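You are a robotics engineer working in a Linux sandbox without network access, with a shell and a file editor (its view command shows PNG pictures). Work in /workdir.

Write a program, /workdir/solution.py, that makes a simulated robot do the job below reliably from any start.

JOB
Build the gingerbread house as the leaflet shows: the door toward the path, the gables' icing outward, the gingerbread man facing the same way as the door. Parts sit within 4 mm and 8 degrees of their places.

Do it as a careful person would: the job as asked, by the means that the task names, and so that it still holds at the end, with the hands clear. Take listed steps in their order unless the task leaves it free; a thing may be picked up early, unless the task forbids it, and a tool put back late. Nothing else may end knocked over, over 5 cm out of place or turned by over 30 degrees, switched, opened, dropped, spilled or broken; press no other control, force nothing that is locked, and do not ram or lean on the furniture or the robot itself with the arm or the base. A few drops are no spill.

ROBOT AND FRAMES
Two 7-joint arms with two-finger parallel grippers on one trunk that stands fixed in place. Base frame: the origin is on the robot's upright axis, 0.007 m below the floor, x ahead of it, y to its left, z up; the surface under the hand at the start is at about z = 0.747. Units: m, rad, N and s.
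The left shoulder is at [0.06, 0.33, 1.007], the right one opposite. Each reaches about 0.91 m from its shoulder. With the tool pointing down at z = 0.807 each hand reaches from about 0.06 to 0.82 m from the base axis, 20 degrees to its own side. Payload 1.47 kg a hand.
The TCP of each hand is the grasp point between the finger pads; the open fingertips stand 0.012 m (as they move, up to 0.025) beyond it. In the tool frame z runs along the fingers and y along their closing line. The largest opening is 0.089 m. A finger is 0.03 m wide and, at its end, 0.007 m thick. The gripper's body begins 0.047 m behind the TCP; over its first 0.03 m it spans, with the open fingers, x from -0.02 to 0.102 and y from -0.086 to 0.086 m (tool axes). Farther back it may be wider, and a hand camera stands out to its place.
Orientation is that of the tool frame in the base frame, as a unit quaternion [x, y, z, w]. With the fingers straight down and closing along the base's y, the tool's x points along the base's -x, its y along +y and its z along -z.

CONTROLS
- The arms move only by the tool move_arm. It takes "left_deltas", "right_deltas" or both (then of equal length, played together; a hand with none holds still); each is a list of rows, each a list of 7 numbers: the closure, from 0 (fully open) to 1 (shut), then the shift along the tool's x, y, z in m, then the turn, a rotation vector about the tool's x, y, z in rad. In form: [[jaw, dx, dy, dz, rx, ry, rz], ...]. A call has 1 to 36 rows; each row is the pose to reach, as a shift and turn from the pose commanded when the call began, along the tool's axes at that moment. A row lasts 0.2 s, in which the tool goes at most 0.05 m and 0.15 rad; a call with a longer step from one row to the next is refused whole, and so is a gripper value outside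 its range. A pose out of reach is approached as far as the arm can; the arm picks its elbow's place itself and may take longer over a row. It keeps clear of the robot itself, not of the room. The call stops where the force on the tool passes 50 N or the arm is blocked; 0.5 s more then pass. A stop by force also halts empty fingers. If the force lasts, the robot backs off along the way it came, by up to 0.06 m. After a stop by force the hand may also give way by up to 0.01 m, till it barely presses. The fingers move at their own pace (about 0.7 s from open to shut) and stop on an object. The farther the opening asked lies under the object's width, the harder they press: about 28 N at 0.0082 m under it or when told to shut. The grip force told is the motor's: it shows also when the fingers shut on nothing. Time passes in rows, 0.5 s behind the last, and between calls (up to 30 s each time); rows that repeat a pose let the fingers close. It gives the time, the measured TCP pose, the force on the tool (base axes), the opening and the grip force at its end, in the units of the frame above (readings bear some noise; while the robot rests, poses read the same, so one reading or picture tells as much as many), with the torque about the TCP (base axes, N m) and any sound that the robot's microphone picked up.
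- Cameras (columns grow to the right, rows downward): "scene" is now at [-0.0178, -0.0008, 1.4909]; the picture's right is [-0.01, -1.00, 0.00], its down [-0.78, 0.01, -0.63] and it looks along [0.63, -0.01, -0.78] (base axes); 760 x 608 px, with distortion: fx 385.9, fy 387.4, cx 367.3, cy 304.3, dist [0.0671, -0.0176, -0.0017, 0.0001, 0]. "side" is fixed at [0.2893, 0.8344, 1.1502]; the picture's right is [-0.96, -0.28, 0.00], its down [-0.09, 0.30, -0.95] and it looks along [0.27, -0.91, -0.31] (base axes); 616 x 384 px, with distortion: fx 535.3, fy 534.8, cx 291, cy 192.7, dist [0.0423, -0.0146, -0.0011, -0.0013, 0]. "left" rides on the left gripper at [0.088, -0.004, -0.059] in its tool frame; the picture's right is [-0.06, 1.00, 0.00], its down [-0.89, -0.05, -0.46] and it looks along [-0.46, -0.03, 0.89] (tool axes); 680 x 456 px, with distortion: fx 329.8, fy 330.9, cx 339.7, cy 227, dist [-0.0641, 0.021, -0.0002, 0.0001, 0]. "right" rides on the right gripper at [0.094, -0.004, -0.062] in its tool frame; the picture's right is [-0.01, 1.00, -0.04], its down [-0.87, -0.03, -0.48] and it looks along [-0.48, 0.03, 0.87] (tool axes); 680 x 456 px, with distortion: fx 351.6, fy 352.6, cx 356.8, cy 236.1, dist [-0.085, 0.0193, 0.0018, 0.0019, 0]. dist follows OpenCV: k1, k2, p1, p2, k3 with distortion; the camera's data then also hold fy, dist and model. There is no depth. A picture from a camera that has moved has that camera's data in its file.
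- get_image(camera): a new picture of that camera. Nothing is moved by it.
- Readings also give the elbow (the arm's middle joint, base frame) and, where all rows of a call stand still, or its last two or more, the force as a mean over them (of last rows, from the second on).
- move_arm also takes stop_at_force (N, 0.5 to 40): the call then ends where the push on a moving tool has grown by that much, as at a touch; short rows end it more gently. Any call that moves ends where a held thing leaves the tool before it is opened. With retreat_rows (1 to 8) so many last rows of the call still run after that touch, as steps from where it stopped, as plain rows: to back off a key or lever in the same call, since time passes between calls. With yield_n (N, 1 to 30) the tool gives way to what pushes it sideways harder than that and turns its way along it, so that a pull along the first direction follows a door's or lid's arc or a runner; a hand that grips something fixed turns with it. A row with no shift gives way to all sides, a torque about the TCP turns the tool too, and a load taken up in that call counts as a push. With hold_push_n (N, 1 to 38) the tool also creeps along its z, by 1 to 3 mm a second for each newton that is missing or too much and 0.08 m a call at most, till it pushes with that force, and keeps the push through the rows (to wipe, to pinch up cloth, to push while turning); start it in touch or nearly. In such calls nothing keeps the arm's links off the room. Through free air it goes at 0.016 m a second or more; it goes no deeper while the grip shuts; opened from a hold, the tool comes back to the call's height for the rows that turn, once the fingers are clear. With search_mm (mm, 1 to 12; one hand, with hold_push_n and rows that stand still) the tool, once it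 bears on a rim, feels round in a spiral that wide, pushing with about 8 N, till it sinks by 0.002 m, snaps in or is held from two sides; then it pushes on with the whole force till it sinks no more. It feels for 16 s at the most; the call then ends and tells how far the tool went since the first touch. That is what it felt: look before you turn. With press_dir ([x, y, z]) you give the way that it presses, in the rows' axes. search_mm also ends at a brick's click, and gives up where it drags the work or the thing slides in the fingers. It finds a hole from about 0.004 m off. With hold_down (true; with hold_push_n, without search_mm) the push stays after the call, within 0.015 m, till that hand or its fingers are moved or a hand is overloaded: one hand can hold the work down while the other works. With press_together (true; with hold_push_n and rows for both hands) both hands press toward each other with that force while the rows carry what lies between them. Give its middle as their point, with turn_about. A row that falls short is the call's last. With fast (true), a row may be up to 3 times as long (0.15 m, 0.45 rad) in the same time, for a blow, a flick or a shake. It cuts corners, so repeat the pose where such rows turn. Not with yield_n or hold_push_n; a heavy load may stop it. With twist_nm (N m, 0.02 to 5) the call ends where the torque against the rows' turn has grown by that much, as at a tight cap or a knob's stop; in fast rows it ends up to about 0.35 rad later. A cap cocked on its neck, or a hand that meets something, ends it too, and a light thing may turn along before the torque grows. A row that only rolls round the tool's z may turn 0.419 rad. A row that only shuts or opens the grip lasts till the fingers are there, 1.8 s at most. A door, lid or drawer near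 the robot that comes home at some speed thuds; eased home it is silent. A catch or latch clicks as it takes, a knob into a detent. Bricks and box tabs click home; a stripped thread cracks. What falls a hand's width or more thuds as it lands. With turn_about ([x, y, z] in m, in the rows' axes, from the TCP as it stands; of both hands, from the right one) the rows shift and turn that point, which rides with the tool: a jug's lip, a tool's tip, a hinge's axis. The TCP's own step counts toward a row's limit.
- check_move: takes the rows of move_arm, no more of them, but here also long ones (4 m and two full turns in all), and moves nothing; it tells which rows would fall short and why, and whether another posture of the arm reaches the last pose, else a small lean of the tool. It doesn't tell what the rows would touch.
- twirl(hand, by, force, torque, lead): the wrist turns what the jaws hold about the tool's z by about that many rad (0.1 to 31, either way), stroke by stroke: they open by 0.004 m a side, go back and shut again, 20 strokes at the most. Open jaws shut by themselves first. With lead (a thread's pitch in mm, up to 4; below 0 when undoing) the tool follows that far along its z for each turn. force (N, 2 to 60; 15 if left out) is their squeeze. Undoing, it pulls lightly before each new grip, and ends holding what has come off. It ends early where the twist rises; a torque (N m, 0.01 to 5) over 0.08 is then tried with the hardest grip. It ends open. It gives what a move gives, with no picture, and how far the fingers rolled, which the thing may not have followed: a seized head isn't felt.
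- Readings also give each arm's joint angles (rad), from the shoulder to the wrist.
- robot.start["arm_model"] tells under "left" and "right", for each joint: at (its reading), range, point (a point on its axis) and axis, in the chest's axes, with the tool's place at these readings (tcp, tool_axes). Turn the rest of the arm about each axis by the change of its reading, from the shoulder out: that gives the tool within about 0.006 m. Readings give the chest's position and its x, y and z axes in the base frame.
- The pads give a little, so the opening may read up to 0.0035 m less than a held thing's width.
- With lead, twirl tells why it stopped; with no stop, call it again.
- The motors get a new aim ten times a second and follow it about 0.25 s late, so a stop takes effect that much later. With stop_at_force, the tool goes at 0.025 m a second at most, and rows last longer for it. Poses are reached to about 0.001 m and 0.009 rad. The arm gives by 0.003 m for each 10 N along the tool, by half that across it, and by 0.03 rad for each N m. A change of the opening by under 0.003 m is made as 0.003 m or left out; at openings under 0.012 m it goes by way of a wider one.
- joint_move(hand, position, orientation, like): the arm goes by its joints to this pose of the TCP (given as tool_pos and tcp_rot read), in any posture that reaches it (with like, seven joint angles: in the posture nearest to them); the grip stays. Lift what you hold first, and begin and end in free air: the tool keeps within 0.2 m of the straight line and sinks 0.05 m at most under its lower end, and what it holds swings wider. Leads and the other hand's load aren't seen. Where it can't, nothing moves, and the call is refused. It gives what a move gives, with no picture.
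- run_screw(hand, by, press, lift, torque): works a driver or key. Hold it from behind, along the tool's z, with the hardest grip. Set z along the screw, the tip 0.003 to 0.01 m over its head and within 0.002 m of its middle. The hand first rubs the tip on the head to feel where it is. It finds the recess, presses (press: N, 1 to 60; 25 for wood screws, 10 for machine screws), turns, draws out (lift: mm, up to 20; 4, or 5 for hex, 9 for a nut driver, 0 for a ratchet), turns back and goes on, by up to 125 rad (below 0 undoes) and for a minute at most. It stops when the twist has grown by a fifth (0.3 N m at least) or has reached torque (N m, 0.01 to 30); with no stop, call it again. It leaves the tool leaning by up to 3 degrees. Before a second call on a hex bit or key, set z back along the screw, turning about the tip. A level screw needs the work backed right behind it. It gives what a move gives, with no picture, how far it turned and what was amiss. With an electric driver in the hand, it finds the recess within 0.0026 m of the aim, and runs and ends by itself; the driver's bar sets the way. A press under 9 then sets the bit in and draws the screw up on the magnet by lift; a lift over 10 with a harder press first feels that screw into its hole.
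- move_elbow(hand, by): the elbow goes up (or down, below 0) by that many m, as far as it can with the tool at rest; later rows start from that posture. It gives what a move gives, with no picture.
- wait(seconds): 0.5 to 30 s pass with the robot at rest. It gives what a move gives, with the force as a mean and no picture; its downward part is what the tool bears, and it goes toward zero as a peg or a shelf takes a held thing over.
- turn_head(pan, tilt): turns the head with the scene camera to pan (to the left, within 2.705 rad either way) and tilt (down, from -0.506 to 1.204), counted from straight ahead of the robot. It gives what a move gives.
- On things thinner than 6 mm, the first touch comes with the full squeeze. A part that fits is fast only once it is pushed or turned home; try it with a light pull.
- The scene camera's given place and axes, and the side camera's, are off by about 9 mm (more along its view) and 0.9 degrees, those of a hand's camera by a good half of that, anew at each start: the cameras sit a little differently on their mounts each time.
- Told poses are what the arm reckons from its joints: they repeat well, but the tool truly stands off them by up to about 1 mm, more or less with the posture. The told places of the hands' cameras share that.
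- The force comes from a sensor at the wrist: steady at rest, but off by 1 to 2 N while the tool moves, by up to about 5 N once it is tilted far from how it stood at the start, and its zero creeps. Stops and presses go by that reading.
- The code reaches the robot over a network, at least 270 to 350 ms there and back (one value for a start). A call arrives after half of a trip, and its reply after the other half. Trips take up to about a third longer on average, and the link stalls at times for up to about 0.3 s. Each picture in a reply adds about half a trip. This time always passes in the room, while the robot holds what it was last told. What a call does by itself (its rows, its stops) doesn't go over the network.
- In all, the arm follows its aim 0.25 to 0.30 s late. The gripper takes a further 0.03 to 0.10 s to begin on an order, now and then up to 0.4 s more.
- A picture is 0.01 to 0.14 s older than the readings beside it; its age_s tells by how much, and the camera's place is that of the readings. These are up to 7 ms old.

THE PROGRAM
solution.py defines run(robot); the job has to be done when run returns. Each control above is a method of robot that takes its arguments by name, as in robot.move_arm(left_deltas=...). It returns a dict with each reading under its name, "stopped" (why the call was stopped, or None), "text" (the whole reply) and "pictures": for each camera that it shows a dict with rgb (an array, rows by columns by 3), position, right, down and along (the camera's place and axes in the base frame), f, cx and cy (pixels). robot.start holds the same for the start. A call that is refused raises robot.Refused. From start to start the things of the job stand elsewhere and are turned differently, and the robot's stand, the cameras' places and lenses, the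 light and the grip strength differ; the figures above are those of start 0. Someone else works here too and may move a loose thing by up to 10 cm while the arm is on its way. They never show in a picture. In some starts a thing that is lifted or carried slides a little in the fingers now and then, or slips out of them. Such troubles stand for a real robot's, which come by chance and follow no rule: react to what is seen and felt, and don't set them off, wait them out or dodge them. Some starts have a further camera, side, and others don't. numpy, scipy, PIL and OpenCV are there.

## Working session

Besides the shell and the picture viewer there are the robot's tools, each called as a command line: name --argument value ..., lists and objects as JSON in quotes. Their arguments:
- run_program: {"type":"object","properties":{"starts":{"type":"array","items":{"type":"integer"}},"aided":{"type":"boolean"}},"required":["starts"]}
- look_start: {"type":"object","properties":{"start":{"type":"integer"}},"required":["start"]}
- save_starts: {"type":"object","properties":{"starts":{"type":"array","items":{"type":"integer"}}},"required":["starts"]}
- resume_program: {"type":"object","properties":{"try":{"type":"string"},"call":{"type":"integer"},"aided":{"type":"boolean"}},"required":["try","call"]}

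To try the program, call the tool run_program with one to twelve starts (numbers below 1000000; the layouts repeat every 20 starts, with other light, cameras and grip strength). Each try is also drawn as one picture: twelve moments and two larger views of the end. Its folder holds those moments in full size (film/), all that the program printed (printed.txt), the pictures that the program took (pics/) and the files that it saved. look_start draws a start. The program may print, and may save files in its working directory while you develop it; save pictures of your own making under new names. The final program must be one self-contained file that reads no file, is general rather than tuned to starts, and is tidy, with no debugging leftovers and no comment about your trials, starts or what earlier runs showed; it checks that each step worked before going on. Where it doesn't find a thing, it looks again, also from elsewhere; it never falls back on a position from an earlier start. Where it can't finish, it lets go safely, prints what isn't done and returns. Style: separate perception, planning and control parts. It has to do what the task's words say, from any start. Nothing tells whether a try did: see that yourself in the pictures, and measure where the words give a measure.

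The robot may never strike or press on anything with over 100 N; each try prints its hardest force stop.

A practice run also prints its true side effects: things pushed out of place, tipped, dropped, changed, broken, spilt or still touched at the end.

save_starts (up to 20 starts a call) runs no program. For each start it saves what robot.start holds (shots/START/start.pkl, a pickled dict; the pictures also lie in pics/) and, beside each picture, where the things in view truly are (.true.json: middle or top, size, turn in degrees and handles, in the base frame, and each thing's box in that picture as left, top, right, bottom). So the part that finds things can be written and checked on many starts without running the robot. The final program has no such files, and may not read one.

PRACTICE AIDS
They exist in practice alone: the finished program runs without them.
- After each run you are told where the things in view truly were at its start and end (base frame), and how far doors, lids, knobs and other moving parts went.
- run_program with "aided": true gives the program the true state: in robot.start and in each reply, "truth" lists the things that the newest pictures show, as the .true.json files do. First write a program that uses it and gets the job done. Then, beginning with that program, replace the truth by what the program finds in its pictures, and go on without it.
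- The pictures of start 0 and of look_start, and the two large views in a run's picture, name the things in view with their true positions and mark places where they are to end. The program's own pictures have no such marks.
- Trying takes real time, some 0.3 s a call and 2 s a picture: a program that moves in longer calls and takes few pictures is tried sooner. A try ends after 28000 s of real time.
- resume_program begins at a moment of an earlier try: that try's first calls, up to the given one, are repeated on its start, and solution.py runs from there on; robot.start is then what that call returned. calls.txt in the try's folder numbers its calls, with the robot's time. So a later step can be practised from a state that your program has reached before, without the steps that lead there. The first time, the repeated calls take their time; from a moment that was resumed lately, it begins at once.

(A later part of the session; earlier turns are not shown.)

```bash
cd /workdir && cat src/20_perception.py
```

```text
# ======================================================================================
# Perception
# ======================================================================================

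FAINT = 0.035  # the relative change of brightness per pixel that counts as half an edge
DOUBTFUL, LIKELY, CLEAR, PLAIN = 0.52, 0.62, 0.78, 0.92  # scores of a fit
HIDDEN, GLIMPSED = 0.1, 0.45  # visible shares of a thing


@dataclass
class Camera:
    """A camera stands at its told place times the correction; white is how it shows white things."""
    correction: np.ndarray = field(default_factory=IDENTITY.copy)
    white: np.ndarray = None


def camera_pose(picture):
    axes = np.array([picture["right"], picture["down"], picture["along"]]).T
    return pose(Rotation.from_matrix(axes).as_matrix(), picture["position"])


class View:
    """A picture without distortion, with its edges; its own hand, and a visitor, may show in it."""

    def __init__(self, picture, camera, hand=None):
        self.told, self.camera, self.hand, self.visitor = camera_pose(picture), camera, hand, None
        self.lens = np.array([[picture["f"], 0, picture["cx"]],
                              [0, picture.get("fy", picture["f"]), picture["cy"]], [0, 0, 1]])
        self.size = picture["rgb"].shape[1::-1]
        distortion = np.array(picture.get("dist", np.zeros(5)), float)
        maps = cv2.initUndistortRectifyMap(self.lens, distortion, None, self.lens, self.size, cv2.CV_32FC1)
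        self.rgb = cv2.remap(picture["rgb"], *maps, cv2.INTER_CUBIC, borderMode=cv2.BORDER_REPLICATE)
        smooth = cv2.GaussianBlur(self.rgb.astype(np.float32), (0, 0), 0.8)
        x, y = cv2.Scharr(smooth, -1, 1, 0, scale=1 / 32), cv2.Scharr(smooth, -1, 0, 1, scale=1 / 32)
        self.slopes = np.dstack([(x * x).mean(2), (x * y).mean(2), (y * y).mean(2), smooth.mean(2) + 20])
        if camera.white is None:
            dimmest = smooth.min(2) * (smooth.max(2) < 250)
            camera.white = np.median(smooth[dimmest >= np.percentile(dimmest, 98)], axis=0)

    @property
    def pose(self):
        return self.told @ self.camera.correction

    def project(self, points):
        local = carried(inverse(self.pose), points) @ self.lens.T
        return local[..., :2] / np.maximum(local[..., 2:], 1e-3)

    def frames(self, points, border=4):
        pixels = self.project(points)
        return ((pixels > border) & (pixels < np.array(self.size) - 1 - border)).all(-1)

    def sees(self, points, things):
        seen = self.frames(points)
        for thing in filter(None, [*things, self.hand, self.visitor]):
            seen[seen] = ~hides(thing, points[seen], self.pose[:3, 3])
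        return seen

    def across(self, points, directions, steps):
        """Pixels at the steps across lines through the points, and the lines' normals in the picture."""
        pixels = self.project(points)
        normals = unit(self.project(points + 1e-4 * directions) - pixels)[:, ::-1] * (-1, 1)
        return pixels[:, None] + np.asarray(steps)[..., None] * normals[:, None], normals


def sample(image, pixels):
    if not pixels.size:
        return np.zeros(pixels.shape[:-1] + image.shape[2:])
    values = cv2.remap(image, pixels.reshape(len(pixels), -1, 2).astype(np.float32), None, cv2.INTER_LINEAR,
                       borderMode=cv2.BORDER_REPLICATE)
    return values.reshape(pixels.shape[:-1] + image.shape[2:])


def hides(thing, points, eye):
    """Which of the points the thing hides from the eye."""
    back = inverse(thing.pose)
    starts = carried(back, points)
    ways = unit(carried(back, eye) - starts)
    offsets = thing.shape.middle - starts
    near = length(offsets - ways * np.maximum(dot(offsets, ways), 0)[:, None]) < thing.shape.radius
    if near.any():
        normals = thing.shape.solids[..., :3].transpose(1, 2, 0)
        rates = ways[near] @ normals + 1e-9
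        crossings = (thing.shape.solids[..., 3].T[:, None] - 1e-4 - starts[near] @ normals) / rates
        enters = np.where(rates < 0, crossings, 0.002).max(0)
        near[near] = (np.maximum(enters, 0.002) < np.where(rates > 0, crossings, 9).min(0)).any(1)
    return near


def edge_weights(shape, rays):
    """How plainly each edge shows along the rays: outlines most, creases and prints less."""
    _, directions, first, second = shape.edges.transpose(1, 0, 2)
    a, b, bend = dot(rays, first) > 0, dot(rays, second) > 0, dot(first, second)
    inner = 0.6 * (bend < 0.5) + 0.8 * (bend > 0.9999) * ramp(dot(rays, first), 0.1, 0.4)
    return ((a ^ b) + (a & b) * inner) * (1 - dot(rays, directions) ** 2)


def shown_edges(thing, view, others):
    """The thing's edge points that the view should show, and how much each counts."""
    points = thing.shape.edges[:, 0]
    weights = edge_weights(thing.shape, unit(carried(inverse(thing.pose), view.pose[:3, 3]) - points))
    index = np.flatnonzero(weights > 0.1)
    index = index[view.sees(carried(thing.pose, points[index]), [thing, *others])]
    return index, weights[index]


def nearest_edges(view, points, directions, piped, reach):
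    """For lines through the points: the way to the best edge or white line within reach (pixels), and its quality."""
    steps = np.arange(-np.ceil(reach) - 4, np.ceil(reach) + 4.1)
    pixels, normals = view.across(points, directions, steps)
    profile = sample(view.slopes, pixels).transpose(2, 0, 1)
    xx, xy, yy, brightness = profile[..., 3:-3]
    a, b = normals[:, :1], normals[:, 1:]
    energy = np.maximum(a * a * xx + 2 * a * b * xy + b * b * yy, 1e-6)
    strength, quality = np.sqrt(energy), energy / (energy + (FAINT * brightness) ** 2) * (energy / (xx + yy + 1e-6)) ** 4
    sides = np.stack([profile[3, piped, :-6], profile[3, piped, 6:]])
    strength[piped], quality[piped] = brightness[piped] - sides.mean(0), ramp(brightness[piped] / sides.max(0), 1, 1.25)
    before, here, after = strength[:, :-2], strength[:, 1:-1], strength[:, 2:]
    quality = quality[:, 1:-1] * (here > before) * (here >= after)
    offsets = steps[4:-4] + 0.5 * (after - before) / np.maximum(2 * here - before - after, 1e-6)
    best = np.arange(len(points)), (quality / (1 + (offsets / (0.6 * reach)) ** 2)).argmax(1)
    return np.clip(offsets[best], -9 * reach, 9 * reach), quality[best], normals


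def edge_terms(thing, view, index, weights, reach):
    """One view's misfits (pixels) and weights, the edge points, and how a shift of each changes its misfit."""
    edges, piped = thing.shape.edges[index], index >= len(thing.shape.form.edges)
    points = carried(thing.pose, edges[:, 0])
    misfits, quality, normals = nearest_edges(view, points, edges[:, 1] @ thing.pose[:3, :3].T, piped, reach)
    local = carried(inverse(view.pose), points)
    pulls = normals * view.lens.diagonal()[:2]
    pulls = np.c_[pulls, -dot(pulls, local[:, :2]) / local[:, 2]] / local[:, 2:]
    trust = weights * quality / (1 + (misfits / (0.35 * reach)) ** 2) ** 2
    return misfits, trust, points, pulls @ view.pose[:3, :3].T


def difference(a, b, centre):
    """The shift of the centre and the rotation vector that take pose b to pose a."""
    motion = a @ inverse(b)
    return np.r_[carried(motion, centre) - centre, Rotation.from_matrix(motion[:3, :3]).as_rotvec()]


def freedom(shifts, turns, axes=np.eye(3)):
    """The stiffness of a belief in a pose, from its spreads (m, degrees) along the axes."""
    frame = np.kron(np.eye(2), axes)
    return frame @ np.diag(np.r_[np.broadcast_to(shifts, 3), np.radians(np.broadcast_to(turns, 3))] ** -2) @ frame.T


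LOOSE = freedom(0.01, 10)
STANDING = freedom((0.002, 0.002, 0.0002), (0.02, 0.02, 1))
LEVEL = freedom((0.02, 0.02, 0.0005), (0.02, 0.02, 10))


def fitted(thing, views, others=(), belief=LOOSE, reaches=(5, 3, 2)):
    """The thing moved onto the edges in the views."""
    new, centre = Thing(thing.shape, thing.pose), thing.middle
    for reach in reaches:
        shown = [(view, *shown_edges(new, view, others)) for view in views]
        for _ in range(3):
            stiffness, pull = belief.copy(), belief @ difference(thing.pose, new.pose, centre)
            for view, index, weights in shown:
                misfits, trust, points, pulls = edge_terms(new, view, index, weights, reach)
                rows = np.c_[pulls, np.cross(points - centre, pulls)]
                stiffness += (rows.T * trust) @ rows / reach
                pull += (rows.T * trust) @ misfits / reach
            new.pose = about(centre, screw(np.linalg.solve(stiffness, pull))) @ new.pose
    new.score = support(new, views, others)
    return new


def polished(thing, views, others):
    """The best fit near a fitted thing, which may have settled on the wrong one of two neighbouring edges."""
    nudges = [pose(position=0.006 * axis) for axis in np.r_[np.eye(3), -np.eye(3)]]
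    nudges += [about(end, turn(axis, angle)) for end, axes in (((0, 0, 0), "xyz"), (2 * thing.shape.middle, "xy"))
               for axis in axes for angle in (-7, 7)]
    while thing.score < PLAIN:
        best = max((fitted(Thing(thing.shape, thing.pose @ nudge), views, others, freedom(0.004, 5), (8, 5, 2))
                    for nudge in [IDENTITY, *nudges]), key=score_of)
        if best.score < thing.score + 0.1:
            break
        thing = best
    return thing


def unmasked(thing, views, others):
    """The thing, or a turn of it with much the same outline, whichever explains more of the views."""
    def evidence(way):
        return (way.score - 0.4) * visible_share(way, views, others) * paint_support(way, views, others)

    for _ in range(2):
        ways = [fitted(Thing(thing.shape, thing.pose @ mimic), views, others, freedom(0.004, 4), (8, 5, 2))
                for mimic in thing.shape.mimics]
        best = max((way for way in ways if way.score > LIKELY), key=evidence, default=None)
        if best is None or evidence(best) < 1.15 * evidence(thing):
            break
        thing = best
    return thing


def score_of(thing):
    return thing.score


def edge_support(thing, views, others=()):
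    """The share of the thing's edges that the views bear out; low, too, if they show little of it."""
    found, expected = 0.0, 3.0
    for view in views:
        index, weights = shown_edges(thing, view, others)
        found += edge_terms(thing, view, index, weights, 4.0)[1].sum()
        expected += weights.sum()
    return found / expected


def calibrate(base, views):
    """Moves the base and corrects the cameras until all views agree on its edges and on the open fingers."""
    cameras = list({id(view.camera): view.camera for view in views}.values())
    slots = {id(camera): slice(6 + 6 * k, 12 + 6 * k) for k, camera in enumerate(cameras)}
    mounting = freedom(0.003, 0.3)
    for reach in (40, 30, 22, 16, 11, 7, 5, 3, 2):
        shown = [(base, view, *shown_edges(base, view, ())) for view in views]
        shown += [(Thing(FINGERS, view.hand.pose), view, np.arange(len(FINGERS.edges)), 10.0)
                  for view in views if reach < 20]
        for _ in range(3):
            stiffness, pull = np.zeros((6 + 6 * len(cameras),) * 2), np.zeros(6 + 6 * len(cameras))
            stiffness[:6, :6] = freedom(0.05, (0.001, 0.001, 20))
            for camera in cameras:
                slot = slots[id(camera)]
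                stiffness[slot, slot] = mounting
                pull[slot] = mounting @ difference(IDENTITY, camera.correction, camera.correction[:3, 3])
            for thing, view, index, weights in shown:
                misfits, trust, points, pulls = edge_terms(thing, view, index, weights, reach)
                rows = np.zeros((len(points), len(pull)))
                rows[:, :6] = (thing is base) * np.c_[pulls, np.cross(points - base.middle, pulls)]
                local = pulls @ view.pose[:3, :3]
                rows[:, slots[id(view.camera)]] = -np.c_[local, np.cross(carried(inverse(view.pose), points), local)]
                stiffness += (rows.T * trust) @ rows / reach
                pull += (rows.T * trust) @ misfits / reach
            step = np.linalg.solve(stiffness, pull)
            base.pose = about(base.middle, screw(step[:6])) @ base.pose
            for camera in cameras:
                camera.correction = camera.correction @ screw(step[slots[id(camera)]])
    base.score = support(base, views)


COLOURS = ("baked", "white", "grey", "red", "green", "pale")  # pale is white in any light or shade


def ramp(values, low, high):
    return np.clip((values - low) / (high - low), 0, 1)


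def colour_shares(rgb, white):
    """How well colours match each of COLOURS, from 0 to 1."""
    red, green, blue = np.moveaxis(np.log(rgb / white + 0.03), -1, 0)
    warmth, yellowness = red - green, green - blue
    neutral = ramp(np.hypot(warmth + 0.01, 0.7 * yellowness), 0.2, 0.08)
    return np.stack([ramp(warmth, 0.15, 0.32) * ramp(warmth, 1.0, 0.75), neutral * ramp(green, -1.0, -0.6),
                     neutral * ramp(green, -0.35, -0.6) * ramp(green, -2.2, -1.7), ramp(warmth, 0.45, 0.75),
                     ramp(warmth, -0.06, -0.2), ramp(warmth, -0.2, -0.06) * ramp(warmth, 0.34, 0.17)], -1)


def facing_points(thing, view, others, points, normals, least):
    """Which points of the thing's faces the view shows at least so squarely."""
    points = carried(thing.pose, points)
    shown = dot(normals @ thing.pose[:3, :3].T, unit(view.pose[:3, 3] - points)) > least
    shown[shown] = view.sees(points[shown], [thing, *others])
    return shown


def paint_support(thing, views, others=()):
    """How well the thing's colours are borne out, from 0 to 1."""
    shares = []
    for colour, patch in thing.shape.paint.items():
        patch = patch[::1 + len(patch) // 150]
        found = [[0.55] * 4]
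        for view in views:
            points = carried(thing.pose, patch[facing_points(thing, view, others, patch[:, 0], patch[:, 1], 0.25), 0])
            rgb = sample(view.rgb, view.project(points))
            found.append(colour_shares(rgb, view.camera.white)[:, COLOURS.index(colour)])
        shares.append(np.concatenate(found).mean())
    return np.prod(shares) ** (1 / len(shares))


def support(thing, views, others=()):
    """About 1 where the views show the thing just so, and under LIKELY where they do not."""
    painted = ramp(paint_support(thing, views, others), 0.1, 0.6)
    return edge_support(thing, views, others) / thing.shape.clarity * (0.4 + 0.6 * painted)


def icing_evidence(thing, views, others=()):
    """Above 0 for each bit of the thing's icing that shows as a pale line, below 0 where none shows."""
    evidence = 0.0
    for view in views:
        icing = thing.shape.icing
        icing = icing[facing_points(thing, view, others, icing[:, 0], icing[:, 2], 0.22)]
        points = carried(thing.pose, icing[:, 0])
        steps = np.arange(-5, 6) * 0.0007 * view.lens[0, 0] / length(points - view.pose[:3, 3])[:, None]
        pixels, _ = view.across(points, icing[:, 1] @ thing.pose[:3, :3].T, steps)
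        pale = np.log(sample(view.rgb, pixels)[..., 1:].mean(-1) + 8)
< truncated lines 301-370 >
...T, 0).sum(1) + 1e-6, 16), 0]
            layer = 6 + COLOURS.index(colour)
            groups.append((points, slice(layer, layer + 1), np.full((16, 1), 0.25 / 16 / len(shape.paint))))
        for points, layers, factors in groups:
            for cell, factor in zip((carried(attitude, points) / self.cell).tolist(), factors.astype(np.float32)):
                yield cell, layers, factor

    def scores(self, terms, level):
        """How well the terms are borne out at each place on the level."""
        count, (_, columns, storeys) = len(self.places), self.size.tolist()
        total, lift = np.zeros(count, np.float32), float(level - self.low[2]) / self.cell
        for (x, y, z), layers, factor in terms:
            offset, k = round(x) * columns + round(y), round(z + lift)
            first, last = max(0, -offset), min(count, count - offset)
            if 0 <= k < storeys and first < last:
                total[first:last] += factor.dot(self.values[k, layers, first + offset:last + offset])
        return total

    def candidates(self, shape, attitudes, levels, count):
        """The best distinct poses of the shape among the attitudes on the levels."""
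        peaks = []
        for attitude in attitudes:
            terms = list(self.terms(shape, attitude))
            for level in levels:
                scores = self.scores(terms, level)
                grid = scores.reshape(self.size[:2])
                index = np.flatnonzero(grid == cv2.dilate(grid, np.ones((5, 5), np.uint8)))
                peaks += [Thing(shape, shift(*self.places[k], level) @ attitude, scores[k])
                          for k in index[np.argsort(-scores[index])[:6]]]
        kept = []
        for peak in heapq.nlargest(40 * count, peaks, key=score_of):
            if len(kept) < count and all(apart(peak, other) > 2.8 * self.cell for other in kept):
                kept.append(peak)
        return kept


def drawn(weights, count):
    """Indices spread evenly over the weights."""
    return np.searchsorted(np.cumsum(weights), (np.arange(count) + 0.5) / count * weights.sum())


def apart(a, b):
    """About how far two placings of a shape are apart, not counting turns that keep its form."""
    changes = inverse(a.pose) @ b.pose @ np.array(a.shape.twins) - IDENTITY
    return length(a.shape.corners @ changes[:, :3, :3].transpose(0, 2, 1) + changes[:, None, :3, 3]).max(1).min()


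def resting(shape, down):
    """The shape's pose when it rests with that side down and its middle over the origin."""
    tipped = pose(Rotation.align_vectors([-UP], [down])[0].as_matrix())
    middle = carried(tipped, shape.middle)
    return shift(-middle[0], -middle[1], -carried(tipped, shape.skin)[:, 2].min()) @ tipped


def attitudes(shape, downs, cell):
    """The shape with those sides down, at all headings that look different."""
    for down in downs:
        rest = resting(shape, down)
        step = np.degrees(1.8 * cell / length(carried(rest, shape.skin)[:, :2]).max())
        span = 360 / sum(length(change[:3, :3] @ down - down) < 1e-3 for change in shape.twins)
        for yaw in np.linspace(0, span, int(span / step) + 2)[:-1]:
            yield turn("z", yaw) @ rest


def undersides(shape, least, most, spacing):
    """Sides that may point down: those it rests on, or those tipped by least to most degrees from these."""
    rests = unit(np.array(shape.stands + shape.lies, float))
    count = int(4 * np.pi / np.radians(spacing) ** 2)
    heights, angles = 1 - (2 * np.arange(count) + 1) / count, np.arange(count) * np.pi * (3 - np.sqrt(5))
    sphere = np.c_[np.sqrt(1 - heights ** 2)[:, None] * np.c_[np.cos(angles), np.sin(angles)], heights]
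    changes = np.array(shape.twins)[:, :3, :3]
    kept = []
    for down in np.concatenate([rests, sphere]):
        twins = changes @ down
        tipped = np.degrees(np.arccos(np.clip((twins @ rests.T).max(), -1, 1)))
        if least <= tipped <= most and all((twins @ other).max() < np.cos(np.radians(0.7 * spacing)) for other in kept):
            kept.append(down)
    return kept


def clash(a, b):
    """Whether two things would have to share their room."""
    return max(a.holds(b.points, -0.001).mean(), b.holds(a.points, -0.001).mean()) > 0.12


def possible(thing, scene):
    """Whether the thing could rest so: on something, not in it, and not a mere picture on the leaflet."""
    points, leaflet = thing.points, scene.fixture(LEAFLET)
    height = (points[:, 2] - scene.ground(points)).min()
    borne = height < 0.004 or any(other.holds(points, -0.004).any() for other in scene.things())
    printed = leaflet is not None and leaflet.holds(points, -0.03).mean() > 0.6
    return height > -0.005 and borne and not printed and not any(clash(thing, other) for other in scene.parts)


# The stages of a search: the cell's size, how far a part is tipped from a side it rests on (None: upright),
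# and how high over the table it may lie.
LOW, ALOFT = (0, BOARD, 0.02), tuple(np.arange(0.05, 0.125, 0.007))
STAGES = ((0.0025, None, LOW[:2]), (0.0025, (0, 1), LOW), (0.0035, (5, 22), LOW), (0.004, (22, 90), LOW),
          (0.005, (0, 90), ALOFT))


def sifted(guesses, scene, views):
    """The guesses that are still in question once they are fitted."""
    guesses = [fitted(guess, views, scene.things(), reaches=(8, 5, 3)) for guess in guesses]
    guesses = sorted((guess for guess in guesses if guess.score > 0.5 * LIKELY and possible(guess, scene)),
                     key=score_of, reverse=True)
    return guesses + [polished(guess, views, scene.things()) for guess in guesses[:3]]


def expected_parts(scene, views):
    """Guesses that missing parts are where they were last seen, or in their places."""
    places = [Thing(shape, scene.fixture(BASE).pose @ place) for shape, place in STEPS]
    return sifted([Thing(part.shape.form, part.pose) for part in scene.lost + places if part.shape in scene.missing()],
                  scene, views)


def guessed_parts(scene, views, corners, cell, tipped, levels):
    """Where the views suggest missing parts between the corners (x, y). Aloft, on the house, only its top is sought."""
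    shapes, low, high = dict.fromkeys(shape.form for shape in scene.missing()), corners.min(0), corners.max(0)
    if levels is ALOFT:
        middle = carried(scene.fixture(BASE).pose, (0, RIDGE_Y, 0))[:2]
        shown = any(scene.house()) and (low < middle).all() and (middle < high).all()
        shapes = [shape for shape in shapes if shown and shape in (ROOF_PANEL, CHIMNEY)]
        low, high = middle - 0.13, middle + 0.13
    volume = Volume(views, np.r_[low, scene.table], np.r_[high, scene.table + 0.17], cell, scene.things())
    guesses = []
    for shape in shapes:
        downs = undersides(shape, *tipped, np.clip(np.degrees(2.5 * cell / shape.radius), 8, 14)) if tipped else [-UP]
        guesses += volume.candidates(shape, attitudes(shape, downs, cell), scene.table + np.array(levels), 16)
    return sifted(guesses, scene, views)


def credibility(thing, views, others):
    """The support for a thing, marked down if few of the views could have told against it."""
    witnesses = sum(view.sees(thing.points[::12], others).mean() for view in views)
    return support(thing, views, others) * ramp(witnesses, -4, 4.5)


def adopt(scene, guesses, views, least):
    """Adds the most credible guesses to the scene, as far as such parts are missing."""
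    missing, found = scene.missing(), []
    wanted = [shape.form for shape in missing]
    while True:
        fuller = replace(scene, parts=scene.parts + found)
        guesses = [Thing(guess.shape, guess.pose, credibility(guess, views, fuller.things())) for guess in guesses
                   if guess.shape in wanted and guess.score > 0.5 * LIKELY and possible(guess, fuller)]
        best = max(guesses, key=score_of, default=None)
        if best is None or best.score < least:
            break
        found.append(unmasked(best, views, fuller.things()))
        wanted.remove(best.shape)
    found = [fitted(thing, views, fuller.things(without=[thing]), reaches=(3, 2)) for thing in found]
    scene.parts += decorated(found, missing, views, scene.things())


def find_parts(scene, scans):
    """Adds the missing parts that the scans show to the scene. Weak guesses wait until no better ones can come."""
    pools = [expected_parts(scene, views) for views, _ in scans]
    for stage, (pool, (views, corners)) in itertools.product(STAGES, zip(pools, scans)):
        if scene.missing() and len(views) > 1:
            pool += guessed_parts(scene, views, corners, *stage)
            adopt(scene, pool, views, CLEAR)
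    for pool, (views, _) in zip(pools, scans):
        adopt(scene, pool, views, LIKELY)


def find_fixture(shape, views, corners, table, known):
    """The base, a board or the leaflet, if the views show it between the corners (x, y)."""
    cell = 0.008 if shape is LEAFLET else 0.005
    top = table + shape.skin[:, 2].max() + 0.015
    volume = Volume(views, np.r_[corners.min(0), table - 0.005], np.r_[corners.max(0), top], cell, known)
    guesses = volume.candidates(shape, attitudes(shape, [-UP], cell), [table], 16)
    guesses += [Thing(shape, guess.pose @ turn("z", 180)) for guess in guesses]
    if shape is LEAFLET:  # it faces the robot, and its print has frames that look like its edges
        guesses = [Thing(shape, guess.pose @ shift(y=y)) for guess in guesses for y in (0, -0.025)
                   if dot(guess.pose[:3, 1], guess.middle) > 0]
    belief = freedom((0.02, 0.02, 0.003), (0.1, 0.1, 10))
    best = max((fitted(guess, views, known, belief) for guess in guesses), key=score_of)
    return best if best.score > 0.7 * LIKELY else None


def decorations(thing, shape, views, others):
    """The ways in which a thing may be that shape, the likeliest first, with the evidence as their scores."""
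    ways = [Thing(shape, thing.pose @ change) for change in shape.alike]
    for way in ways:
        way.score = icing_evidence(way, views, others)
    return sorted(ways, key=lambda way: -way.score)


def decorated(things, wanted, views, known):
    """The things as the wanted parts that their icing shows them to be."""
    def likeliest(thing, shape):
        return decorations(thing, shape, views, [other for other in known + things if other is not thing])[0]

    parts = []
    for form in dict.fromkeys(thing.shape for thing in things):
        alike = [thing for thing in things if thing.shape is form]
        namings = set(itertools.permutations([shape for shape in wanted if shape.form is form], len(alike)))
        parts += max((list(map(likeliest, alike, names)) for names in namings),
                     key=lambda named: sum(map(score_of, named)))
    return parts


def mistaken(thing, views, others):
    """Whether the icing in the views speaks plainly for another gable, or for the part being the other way round."""
    shapes = {shape for shape, _ in STEPS if shape.form is thing.shape.form}
    best = max(decorations(thing, shape, views, others)[0].score for shape in shapes)
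    return best > icing_evidence(thing, views, others) + 0.1 * len(thing.shape.icing)


def calibrated(rough, views):
    """The base, found from a rough pose while the cameras are corrected, or None."""
    for yaw, x, y in [(0, 0, 0), (180, 0, 0), *((0, *0.02 * heading(side)[:2]) for side in range(0, 360, 60))]:
        for view in views:
            view.camera.correction = IDENTITY
        base = Thing(BASE, shift(x, y) @ rough.pose @ turn("z", yaw))
        calibrate(base, views)
        if edge_support(base, views) > 0.45:
            return base
    return None


def refitted_fixture(fixture, views, others, table):
    """The base or a board, which should be within 2 cm of where it was, but may have been moved by 10 cm."""
    def levelled(rough):
        start = shift(z=table - rough.points[:, 2].min()) @ rough.pose
        guesses = [Thing(rough.shape, start @ turn("z", yaw) @ shift(y=y)) for yaw in (0, 180) for y in (0, -0.02, 0.02)]
        return max((fitted(guess, views, others, LEVEL, (24, 16, 10, 6, 3)) for guess in guesses), key=score_of)

    found = [fitted(fixture, views, others, STANDING, (8, 5, 3, 2))]
    if found[-1].score < PLAIN:
        found.append(levelled(fixture))
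    if found[-1].score < 1.2 * LIKELY:
        moved = find_fixture(fixture.shape, views, rectangle(0.3, 0.3, *fixture.middle[:2]), table, ())
        found += [levelled(moved)] if moved else []
    best = max(found, key=score_of)
    return best if best.score > found[0].score + 0.03 else found[0]


def visible_share(thing, views, others):
    """How much of the thing's edges the views should show; about 0.4 for each free view."""
    return sum(shown_edges(thing, view, others)[1].sum() for view in views) / len(thing.shape.form.edges)


def refitted(thing, views, others):
    """A part that should be about where it was. One view, or a glimpse, tells too little to look farther off."""
    if len(views) == 1:
        return fitted(thing, views, others, freedom((0.001, 0.001, 0.0002), (0.7, 0.7, 1.5)), (7, 4, 2))
    found = fitted(thing, views, others, freedom(0.001, (0.7, 0.7, 1.5)), (4, 3, 2))
    if visible_share(thing, views, others) < GLIMPSED:
        return found
    return unmasked(polished(found, views, others), views, others)


def anchor(view, base, others):
    """Shifts a view's camera so that it agrees on the base."""
    found = fitted(base, [view], others, freedom(0.001, (0.02, 0.02, 0.3)), (4, 3, 2))
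    view.told = base.pose @ inverse(found.pose) @ view.told


def fitted_in_hand(thing, tool, views, others):
    """The held part, which may have slid or turned between the pads."""
    def merit(other):
        """A farther slide has to fit all the better."""
        return other.score / (1.04 + min(0.33, 70 * apart(other, best)))

    def slid(drops, asides, angles, reaches):
        down = -tool[2, :3] * (1, 0, 1)
        slides = (pose(position=drop * down + aside * np.cross(down, (0, 1, 0))) @ turn("y", angle)
                  for drop, aside, angle in itertools.product(drops, asides, angles))
        belief = freedom((0.003, 0.0005, 0.003), (0.5, 4, 2), tool[:3, :3])
        return max((fitted(Thing(best.shape, tool @ slide @ inverse(tool) @ best.pose), views, others, belief, reaches)
                    for slide in slides), key=merit)

    best = fitted(thing, views, others, freedom(0.0005, (0.5, 0.5, 1), tool[:3, :3]), (4, 3, 2))
    while len(views) > 1:  # the hand that holds a part cannot tell how far it has slid
        other = slid(np.arange(-1, 5) * 0.004, (-0.004, 0, 0.004), (-5, 0, 5), (7, 4, 2))
        if other.score < LIKELY:
            farther = slid(np.arange(4) * 0.008, (-0.008, 0, 0.008), range(-48, 49, 8), (12, 7, 4, 2))
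            other = farther if farther.score > other.score + 0.2 else other
        if merit(other) <= best.score:
            break
        best = other
    return best
```

```bash
cd /workdir && cat src/30_paths.py src/35_grips.py
```

```text
# ======================================================================================
# Planning
# ======================================================================================

SHOULDERS = {"left": np.array([0.06, 0.33, 1.007]), "right": np.array([0.06, -0.33, 1.007])}
UPPER_ARM, FOREARM, WRIST_OFFSET, TOOL_LENGTH = 0.2977, 0.3512, 0.076, 0.2468
HAND_DOWN = turn("y", 180)
HOVER = 0.055  # how far the tool stands back from a grip, before and after it
LIFT = 0.017  # enough to leave a rack, groove or cup
REGRIP, IMPOSSIBLE = 5.0, 1e3  # costs


def wrist_frame(side, positions, axes):
    """The two directions that the tool's roll is counted from, and the wrist as seen from the shoulder."""
    flange = positions - TOOL_LENGTH * axes - SHOULDERS[side]
    out = unit(flange - dot(flange, axes)[..., None] * axes)
    return out, np.cross(axes, out), flange - WRIST_OFFSET * out


def roll_of(side, poses):
    out, across, _ = wrist_frame(side, poses[..., :3, 3], poses[..., :3, 2])
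    return np.arctan2(dot(poses[..., :3, 0], across), dot(poses[..., :3, 0], out))


def strain(side, poses):
    """How awkward tool poses are for an arm; IMPOSSIBLE or more where it cannot take them."""
    axes = poses[..., :3, 2]
    wrist = wrist_frame(side, poses[..., :3, 3], axes)[2]
    reach, roll = length(wrist), np.abs(roll_of(side, poses))
    corner = np.arccos(np.clip((FOREARM ** 2 + reach ** 2 - UPPER_ARM ** 2) / (2 * FOREARM * reach), -1, 1))
    pitch = corner + 0.22 - np.arcsin(wrist[..., 2] / reach)
    forearm = unit(wrist * (1, 1, 0)) * np.cos(pitch)[..., None] - UP * np.sin(pitch)[..., None]
    bend = np.arccos(np.clip(dot(forearm, axes), -1, 1))
    raised = dot(axes, unit(wrist * (1, 1, 0))) * np.sin(pitch) + axes[..., 2] * np.cos(pitch)
    across = -np.sign(SHOULDERS[side][1]) * (poses[..., 1, 3] - 0.15 * axes[..., 1])
    cost = (40 * np.maximum(0, reach - 0.59) + 30 * np.maximum(0, 0.25 - reach) + 3 * np.maximum(0, roll - 2.3)
            + 6 * np.maximum(0, 0.45 - bend) + 3 * np.maximum(0, bend - 1.9) + 2 * (1 + axes[..., 2])
            + 4 * np.maximum(0, across - 0.05) + 6 * np.maximum(0, raised + 0.1))
    return cost + IMPOSSIBLE * ((reach > 0.638) | (reach < 0.17) | (roll > 2.85) | (axes[..., 2] > 0.15))


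@cache
def gripper_points(opening, spacing=0.02):
    points = []
    for low, high in gripper_boxes(opening):
        counts = np.ceil((high - low) / spacing).astype(int) + 1
        cells = np.array(list(itertools.product(*map(range, counts))))
        outer = ((cells == 0) | (cells == counts - 1)).any(1)
        points.append(low + cells[outer] / (counts - 1) * (high - low))
    return np.concatenate(points)


def thinned(points, spacing):
    """About one of the points for each cell, the outermost where there is a choice."""
    points = points[np.argsort(-length(points - points.mean(0)))]
    return points[np.unique(np.floor(points / spacing), axis=0, return_index=True)[1]]


class Relief:
    """The heights of all that stands on the table, widened by a margin."""
    CELL, CORNER, SIZE = 0.004, np.array([-0.1, -1.0]), (330, 500)

    def __init__(self, scene, margin):
        heights = np.full(self.SIZE, scene.table + scene.unseen, np.float32)
        points = np.concatenate([scene.points(), *(part.points for part in scene.lost)])
        np.maximum.at(heights, self.cells(points), points[:, 2])
        size = 2 * int(round(margin / self.CELL)) + 1
        self.heights = cv2.dilate(heights, cv2.getStructuringElement(cv2.MORPH_ELLIPSE, (size, size)))

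    def cells(self, points):
        index = np.clip(((points[..., :2] - self.CORNER) / self.CELL).astype(int), 0, np.array(self.SIZE) - 1)
        return index[..., 0], index[..., 1]

    def clearance(self, poses, points):
        """How far the points, carried by each of the poses, stay above it."""
        placed = points @ np.swapaxes(poses[..., :3, :3], -1, -2) + poses[..., None, :3, 3]
        return (placed[..., 2] - self.heights[self.cells(placed)]).min(-1)


class Headroom(Relief):
    """The relief, widened enough to keep the wrist and the forearm off it."""

    def __init__(self, scene):
        super().__init__(scene, 0.09)

    def under(self, side, poses):
        wrist = wrist_frame(side, poses[..., :3, 3], poses[..., :3, 2])[2]
        points = SHOULDERS[side] + np.array([wrist - 0.045 * UP, wrist - 0.12 * unit(wrist * (1, 1, 0)) + 0.02 * UP])
        return (points[..., 2] - self.heights[self.cells(points)]).min(0)

    def strain(self, side, tools):
        """The arm's strain at grips and where the tool stands back from them."""
        poses = np.array([tools, tools @ shift(z=-HOVER)])
        return (strain(side, poses) + IMPOSSIBLE * (self.under(side, poses) < 0)).max(0)


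def blended(side, start, end, positions, progress):
    """Tool poses at the positions, turning from start to end in a way that the wrist can follow."""
    axes = unit(start[:3, 2] + progress[:, None] * (end[:3, 2] - start[:3, 2]))
    rolls = roll_of(side, start) + progress * (roll_of(side, end) - roll_of(side, start))
    out, across, _ = wrist_frame(side, positions, axes)
    sideways = out * np.cos(rolls)[:, None] + across * np.sin(rolls)[:, None]
    poses = np.tile(IDENTITY, (len(positions), 1, 1))
    poses[:, :3] = np.stack([sideways, np.cross(axes, sideways), axes, positions], -1)
    return poses


def in_steps(poses, step, turning=7.0):
    """The path through the poses, cut into rows of at most that length and turn."""
    poses = np.array(poses)
    sizes = [max(length(b[:3, 3] - a[:3, 3]) / step, angle_between(a, b) / turning) + 1e-6
             for a, b in zip(poses, poses[1:])]
    along = np.r_[0, np.cumsum(sizes)]
    bends = dot(*(unit(np.diff(poses[:, :3, 3], axis=0))[part] for part in (slice(1, None), slice(-1))))
    corners = [0, *along[1:-1][(bends < 0.85) & (np.minimum(sizes[1:], sizes[:-1]) > 0.01)], along[-1]]
    rows = []
    for first, last in zip(corners, corners[1:]):
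        for mark in np.linspace(first, last, int(np.ceil(last - first)) + 1)[1:]:
            k = min(np.searchsorted(along, mark), len(sizes))
            a, b, share = poses[k - 1], poses[k], (mark - along[k - 1]) / sizes[k - 1]
            swing = Rotation.from_matrix(a[:3, :3].T @ b[:3, :3]).as_rotvec()
            rows.append(pose(a[:3, :3] @ Rotation.from_rotvec(share * swing).as_matrix(),
                             a[:3, 3] + share * (b[:3, 3] - a[:3, 3])))
    return rows


def routes(side, scene, start, end, opening, load=None):
    """Paths between two tool poses, the best first; load is the held part's points in the tool frame.

    The hand follows the relief. A part is brittle, so it goes round things rather than over them,
    with room under it in case it slides down in the fingers.
    """
    bodies = [(gripper_points(opening), Relief(scene, 0.012), 0.02 if load is None else 0.012)]
    if load is not None:
        bodies.append((thinned(load, 0.008), Relief(scene, 0.009), 0.026))
    a, b, headroom = start[:3, 3], end[:3, 3], Headroom(scene)
    share = np.linspace(0, 1, 61)
    ways = [((a + b) / 2, (0, 1))]
    if length(a - b) > 0.05:
        spread = np.arange(-0.2, 0.21, 0.05) if load is not None else (-0.2, -0.1, 0, 0.1)
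        turns = ((0, 1), (0.45, 1), (0, 0.55), (0.35, 0.65)) if angle_between(start, end) > 25 else ((0, 1),)
        ways += [((a + b) / 2 + (x, y, 0), span) for x in spread for y in spread for span in turns]
    found = []
    for via, (first, last) in ways:
        positions = np.stack([np.interp(share, (0, 0.5, 1), column) for column in zip(a, via, b)], 1)
        poses = blended(side, start, end, positions, np.clip((share - first) / (last - first), 0, 1))
        lack = np.max([margin - relief.clearance(poses, points) for points, relief, margin in bodies]
                      + [-headroom.under(side, poses)], 0)
        heights = positions[:, 2] + (np.maximum(lack, 0) if load is None else lack)
        heights[[0, -1]] = np.maximum(heights[[0, -1]], (a[2], b[2]))
        swing = length(np.diff(poses[:, :3, 0], axis=0))
        steps = length(np.diff(positions[:, :2], axis=0)) + 0.07 * swing
        along = np.r_[0, np.cumsum(steps)]
        poses[:, 2, 3] = (heights[None] - 1.2 * np.abs(along[:, None] - along[None])).max(1)
        poses = np.concatenate([start[None], poses, end[None]])
        steps = length(np.diff(poses[:, :3, 3], axis=0)) + np.r_[0, 0.07 * swing, 0]
        fall = 0.0
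        if load is not None:
            fall = (poses[1:, 2, :3] @ bodies[1][0].T).min(1) + poses[1:, 2, 3] - scene.table
        awkward = strain(side, poses[1:-1])
        cost = (steps * (1 + fall / 0.02)).sum() + 0.2 * awkward.max() + (awkward >= IMPOSSIBLE).sum()
        found.append((cost, poses))
        if load is None and len(found) == 1 and awkward.max() < 2.5 and lack.max() < 0.06:
            yield found.pop()[1]
    yield from (poses for _, poses in sorted(found, key=lambda route: route[0]))


def viewpoints(side, scene, now, mount, opening, target, slant, azimuth, distance, roll=None):
    """Tool poses, the best first, that show the target from about that side, clear of the fingers."""
    def direction(tilt, around):
        return heading(around) * np.sin(np.radians(tilt)) + UP * np.cos(np.radians(tilt))

    wanted = direction(slant, azimuth)
    sides = [wanted] + [direction(tilt, around) for tilt in (8, 20, 32, 44) for around in range(0, 360, 20)]
    cameras = []
    for away in sides:
        right = unit(np.cross((1, 0, 0), away))
        camera = pose(np.array([right, np.cross(-away, right), -away]).T, target + distance * away)
        cameras += [camera @ turn("z", spin) @ turn("x", -6) for spin in range(0, 360, 20)]
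    cameras = np.array(cameras)
    poses = cameras @ inverse(mount)
    astray = np.arccos(np.clip(unit(cameras[:, :3, 3] - target) @ wanted, -1, 1))
    twist = np.abs(roll_of(side, poses) - (roll_of(side, now) if roll is None else roll))
    costs = 6 * astray + (0.25 if roll is None else 2) * twist + strain(side, poses)
    relief, points = Relief(scene, 0.02), gripper_points(opening)
    for k in np.argsort(costs):
        if costs[k] < IMPOSSIBLE and relief.clearance(poses[k], points) > 0.025:
            yield poses[k]


def parking(side):
    outward = np.sign(SHOULDERS[side][1])
    return shift(0.30, 0.50 * outward, 1.07) @ turn("z", 110 * outward) @ HAND_DOWN



@dataclass(eq=False)
class Grip:
    """The tool's pose in the part's frame, the width between the pads, and the opening that frees it."""
    tool: np.ndarray
    width: float
    opening: float
    penalty: float


@dataclass(eq=False)
class Move:
    """A part is taken at its origin and comes down along the entry. With a grip of no width it is dragged."""
    part: Thing
    side: str
    grip: Grip
    origin: np.ndarray
    entry: list
    final: bool
    cost: float

    @property
    def tools(self):
        return [where @ self.grip.tool for where in (self.origin, self.entry[-1])]

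    def resembles(self, other):
        return self.side == other.side and all(angle_between(a, b) < 20 and length((a - b)[:3, 3]) < 0.1
                                               for a, b in zip(self.tools, other.tools))

    def repeats(self, earlier):
        """Whether it is like two of the earlier moves, or like one that began at the very same spot."""
        alike = list(filter(self.resembles, earlier))
        return len(alike) > 1 or any(length((self.tools[0] - other.tools[0])[:3, 3]) < 0.02 for other in alike)


def gaps(points, tool, opening):
    """How far the fingers, and the gripper's body, stay from the points."""
    boxes = gripper_boxes(opening)
    local = carried(inverse(tool), points)
    local = local[((local > boxes.min((0, 1)) - 0.012) & (local < boxes.max((0, 1)) + 0.012)).all(1)]
    outside = np.maximum(np.maximum(boxes[:, :1] - local, local - boxes[:, 1:]), 0)
    distances = np.sqrt(dot(outside, outside).min(1, initial=1.0))
    return distances[:-3].min(), distances[-3:].min()


def floor_gaps(tool, opening, level):
    """How far the fingers, and the gripper's body, stay above the level."""
    heights = (gripper_boxes(opening) * tool[2, :3]).min(1).sum(1) + tool[2, 3] - level
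    return heights[:-3].min(), heights[-3:].min()


def crowding(finger, body):
    if finger < 0.001 or body < 0.004:
        return IMPOSSIBLE
    return 1.5 * ramp(finger, 0.004, 0.001) + 2 * ramp(body, 0.012, 0.004)


def crowding_along(tools, grip, points, table):
    """The cost of the tightest of the tool poses; at the last one the fingers also open and draw back."""
    states = [(tools[-1], grip.opening), (tools[-1] @ shift(z=-HOVER), grip.opening),
              *((tool, grip.width) for tool in tools)]
    cost = max(crowding(*floor_gaps(tool, opening, table)) for tool, opening in states)
    for tool, opening in states:
        cost = cost if cost >= IMPOSSIBLE else max(cost, crowding(*gaps(points, tool, opening)))
    return cost


@cache
def grips(shape):
    found, cell = [], 0.001
    for pinch in shape.pinches:
        patch = np.insert(filling(pinch.outline, cell), 1, 0, axis=1)
        opening = pinch.width + 2 * pinch.play
        for angle, offset in itertools.product(pinch.angles, pinch.offsets):
            frame = pose(position=patch.mean(0)) @ turn("y", angle) @ shift(x=offset)
            local = carried(inverse(frame), patch)
            local = local[np.abs(local[:, 0]) < 0.015]
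            local = local[np.argsort(local[:, 2])]
            for rank, area in enumerate(pinch.areas):
                covered = local[:round(area / cell ** 2)]
                if len(covered) < round(area / cell ** 2) or np.ptp(carried(frame, covered)[:, 0]) < 0.0029:
                    continue
                tool = pinch.frame @ frame @ shift(z=covered[-1, 2] + cell / 2 - fingertip(pinch.width))
                penalty = pinch.penalty + 0.5 * rank + 25 * abs(covered[:, 0].mean() + offset) + 5 * abs(offset)
                found += [Grip(way, pinch.width, opening, penalty) for way in (tool, tool @ turn("z", 180))
                          if min(gaps(shape.skin, way, opening)) > 0.002
                          and min(gaps(shape.skin, way, pinch.width + 0.003)) > 0.0004]
    return found


def holding_costs(scene, part, way):
    """For each arm: the cost of each grip along a way that ends where the part rests, turned in each same way."""
    options, headroom = grips(part.shape), Headroom(scene)
    tools = np.array(way)[:, None, None] @ np.array(part.shape.same)[:, None] @ np.array([g.tool for g in options])
    awkward = {side: np.maximum(strain(side, tools).max(0), headroom.strain(side, tools[-1])) for side in SHOULDERS}
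    points, middle = scene.points(without=[part]), carried(way[-1], part.shape.middle)
    distances = length(points - middle)
    points = np.concatenate([points[distances < 0.09], thinned(points[distances < 0.38], 0.008)])
    crowded = np.full(tools.shape[1:3], IMPOSSIBLE)
    for same, k in np.argwhere(np.minimum(*awkward.values()) < IMPOSSIBLE):
        crowded[same, k] = crowding_along(tools[:, same, k], options[k], points, scene.table)
    return {side: awkward[side] + crowded for side in SHOULDERS}


def free_spots(scene, near, count=14):
    """Free level places among the fixtures, well off the house."""
    grid = np.array([(x, y, 0) for x in np.arange(0.25, 0.8, 0.015) for y in np.arange(-0.6, 0.6, 0.015)])
    grid = grid[scene.inset(grid) > 0.03]
    grid = grid[(np.abs(carried(inverse(scene.fixture(BASE).pose), grid)[:, :2]) > (0.17, 0.13)).any(1)]
    grid[:, 2] = scene.ground(grid)
    rooms = np.zeros(len(grid))
    for margin in (0.03, 0.04, 0.05, 0.065, 0.08):
        relief = Relief(scene, margin)
        level = scene.ground(grid[:, None] + np.insert(arc(margin - 0.01), 2, 0, axis=1)).min(1) > grid[:, 2] - 0.002
        rooms[level & (relief.heights[relief.cells(grid)] < grid[:, 2] + 0.002)] = margin
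    spots = []
    for k in np.argsort(0.1 * length(grid - near) - rooms):
        if rooms[k] and len(spots) < count and all(length(grid[k] - spot) > 0.06 for spot in spots):
            spots.append(grid[k])
    return spots


def resting_costs(scene, part):
    """Poses in which the part can be set down for a while, and for each arm the cost of each grip in each."""
    shape, options = part.shape, grips(part.shape)
    rest = replace(scene, parts=[other for other in scene.parts if other is not part])
    spots, yaws = free_spots(rest, part.middle), [turn("z", yaw) for yaw in range(0, 360, 20)]
    around, under, headroom = Relief(rest, 0.02), Relief(rest, 0.004), Headroom(rest)
    places, costs = [], {side: [] for side in SHOULDERS}
    for down in shape.stands:
        tipped = resting(shape, down)
        skin = carried(tipped, shape.skin)
        poses = np.array([pose(position=spot) @ yaw for spot in spots for yaw in yaws]).reshape(-1, 4, 4)
        feet = skin[skin[:, 2] < 0.001] @ poses[:, :3, :3].transpose(0, 2, 1) + poses[:, None, :3, 3]
        poses = poses[(around.clearance(poses, thinned(skin, 0.008)) > -0.002)
                      & (np.abs(scene.ground(feet) - feet[..., 2]).max(1) < 0.002)] @ tipped
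        poses = poses[[apart(part, Thing(shape, place)) > 0.03 for place in poses]]
        risks = 60 * max(0, skin[:, 2].max() - 0.075) + 3 * length(poses[:, :3, 3] - part.middle)
        crowded = np.full((len(poses), len(options)), IMPOSSIBLE)
        for k, grip in enumerate(options):
            cost = crowding(*floor_gaps(tipped @ grip.tool, grip.width, 0.0))
            if cost < IMPOSSIBLE:
                clear = under.clearance(poses @ grip.tool, gripper_points(grip.opening)) > 0.0005
                crowded[clear, k] = cost
        free = np.nonzero(crowded < IMPOSSIBLE)
        tools = poses[free[0]] @ np.array([grip.tool for grip in options])[free[1]]
        for side in SHOULDERS:
            costs[side].append(crowded + risks[:, None])
            costs[side][-1][free] += headroom.strain(side, tools)
        places.append(poses)
    return np.concatenate(places), {side: np.concatenate(costs[side]) for side in SHOULDERS}


def lowered(place):
    return [shift(z=LIFT) @ place, place]


def entry_to(shape, base, place):
    """The way in to a place on the base. A wall has little room between the gables: it comes from the side, turned."""
    way, outward = lowered(place), np.sign(place[0, 3])
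    if shape is SIDE_WALL:
        way = [shift(x=0.055 * outward) @ way[0] @ turn("z", 25), way[0] @ turn("z", 25), *way]
    if shape in (MAN, TREE):
        way = [shift(0.014 * outward, -0.022) @ way[0], *way]
    return [base.pose @ step for step in way]


def adapted(shape, place, base, house):
    """Gables go to the outer side of their grooves, a wall midway between them, and a roof panel over their lips."""
    if shape is ROOF_PANEL:
        return place @ shift(x=-0.0022)
    if shape in GABLES:
        return place @ shift(y=-0.0005)
    if shape is SIDE_WALL:
        middle = np.mean([carried(inverse(base.pose), part.middle)[1] for part in house[:len(GABLES)]])
        return shift(y=middle - RIDGE_Y) @ place
    return place


def trial_path(side, start, tools):
    """A plain path through the tool poses, to ask the arm about."""
    share, path = np.linspace(0, 1, 9), [start]
    for tool in tools:
        above = shift(z=0.04) @ tool @ shift(z=-HOVER)
        path += [*blended(side, path[-1], above, np.linspace(path[-1][:3, 3], above[:3, 3], 9), share), tool, above]
    return path[1:]


def in_the_way(scene, part, entry, settled):
    """The parts, other than the settled ones, that this one would meet when lifted or along the entry."""
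    ways = [lowered(part.pose), entry] if entry else [lowered(part.pose)]
    points = np.concatenate([carried(step, part.shape.skin) for way in ways for step in in_steps(way[::-1], 0.003)])
    return [other for other in scene.parts
            if other is not part and other not in settled and other.holds(points, 0.002).sum() > 3]


def moves(scene, part, entry):
    """Moves that bring the part nearer to the end of the entry, or without one to a free place; the best first."""
    shape, options = part.shape, grips(part.shape)
    if shape is STICK:  # of all its rolls, the level one suits the fingers best
        part.pose = part.pose @ turn("z", bearing(part.pose[2]))
    penalties = np.array([grip.penalty for grip in options])
    taking = holding_costs(scene, part, lowered(part.pose))

    def move(side, k, way, final, cost):
        return Move(part, side, options[k], part.pose @ shape.same[taking[side][:, k].argmin()], way, final, cost)

    found, onward = [], {}
    for side, giving in holding_costs(scene, part, entry).items() if entry else ():
        onward[side] = giving.min(0)
        totals = taking[side].min(0) + penalties + onward[side]
        found += [move(side, k, [step @ shape.same[giving[:, k].argmin()] for step in entry], True, totals[k])
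                  for k in np.flatnonzero(totals < IMPOSSIBLE)]
    found.sort(key=cost_of)
    while found and found[0].cost < REGRIP + 1:
        yield found.pop(0)

    places, costs = resting_costs(scene, part)
    worth = REGRIP * (places[:, 2, 2] < 0.9)
    for _ in range(4 * bool(entry and len(places))):
        worth = REGRIP + np.min([(costs[side] + penalties + onward[side]).min(1) for side in SHOULDERS], 0)
        onward = {side: np.minimum(onward[side], (costs[side] + worth[:, None]).min(0)) for side in SHOULDERS}
    for side in SHOULDERS if len(places) else ():
        totals = taking[side].min(0) + penalties + costs[side] + worth[:, None]
        found += [move(side, k, lowered(places[place]), False, totals[place, k])
                  for place, k in enumerate(totals.argmin(1)) if totals[place, k] < IMPOSSIBLE]
    yield from sorted(found, key=cost_of)


def presses(scene, part):
    """Grips that set the shut fingertips on top of the part, near its middle."""
    points, around = part.points, thinned(scene.points(without=[part]), 0.006)
    for spot in [part.middle, *(0.55 * part.middle + 0.45 * thinned(points, 0.04))]:
        top = points[length((points - spot)[:, :2]) < 0.012, 2].max()
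        for yaw, tilt in itertools.product(range(0, 360, 30), (0, -18, 18, -36, 36)):
            tool = pose(position=spot) @ turn("z", yaw) @ turn("y", 180 + tilt) @ shift(z=-fingertip(0))
            tool = shift(z=-floor_gaps(tool, 0, top)[0]) @ tool
            grip = Grip(inverse(part.pose) @ tool, 0, 0, 80 * length((spot - part.middle)[:2]))
            if crowding_along([tool], grip, around, scene.table) < IMPOSSIBLE:
                yield grip


def drags(scene, part):
    """Moves that slide the part to where it can be gripped, the shortest first; last, those that may not help."""
    def snags(way):
        return sum(other.holds(skin + way, 0.002).sum() for other in scene.things(without=[part]))

    skin, around = thinned(part.points, 0.004) + 0.001 * UP, thinned(scene.points(without=[part]), 0.006)
    options, headroom, stuck = list(presses(scene, part)), Headroom(scene), min(snags(0), 5) + 5
    directions = [heading(bearing(scene.fixture(BASE).pose[:, 0]) + angle) for angle in range(0, 360, 15)]
    doubtful = []
    for before, distance in itertools.pairwise((0, 0.02, 0.035, 0.055, 0.08, 0.12, 0.16) if options else ()):
        directions = [direction for direction in directions
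                      if scene.inset([part.middle + distance * direction]) > min(scene.inset([part.middle]), 0) - 0.02
                      and all(snags(way) < stuck for way in beads(before * direction, distance * direction, 0.004))]
        found = []
        for direction in directions:
            way = [part.pose, pose(position=distance * direction) @ part.pose]
            onward = min(100, *(costs.min() for costs in holding_costs(scene, part, lowered(way[1])).values()))
            tools = np.array(way)[:, None] @ np.array([grip.tool for grip in options])
            for side in SHOULDERS:
                costs = onward + headroom.strain(side, tools).max(0) + [grip.penalty for grip in options]
                free = (k for k in np.argsort(costs) if costs[k] < IMPOSSIBLE
                        and crowding_along(tools[:, k], options[k], around, scene.table) < IMPOSSIBLE)
                found += [Move(part, side, options[k], way[0], way, False, costs[k]) for k in itertools.islice(free, 1)]
        found.sort(key=cost_of)
        doubtful[:0] = [move for move in found if move.cost >= 100]
        yield from (move for move in found if move.cost < 100)
    yield from doubtful


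def cost_of(move):
    return move.cost


def next_moves(scene, step):
    """Moves toward filling the step's place, the best first. What is in the way is set aside before."""
    (shape, place), base, house = STEPS[step], scene.fixture(BASE), scene.house()
    entry = entry_to(shape, base, adapted(shape, place, base, house))
    parts = [part for part in scene.parts if part.shape is shape and part not in house]
    for _ in scene.parts:
        hindrances = [in_the_way(scene, part, entry, house[:step]) for part in parts]
        if not all(hindrances):
            parts = [part for part, others in zip(parts, hindrances) if not others]
            break
        parts, entry = min(hindrances, key=len), None
    yield from heapq.merge(*(moves(scene, part, entry) for part in parts), key=cost_of)
    for part in parts:
        yield from drags(scene, part)


def ways_to_set_down(scene, part, side, grip):
    """Entries to free places for a part that is held by the grip, the best first."""
    places, costs = resting_costs(scene, part)
    costs = costs[side][:, grips(part.shape).index(grip)] + REGRIP * (places[:, 2, 2] < 0.9)
    return [lowered(places[k]) for k in np.argsort(costs) if costs[k] < IMPOSSIBLE]
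```

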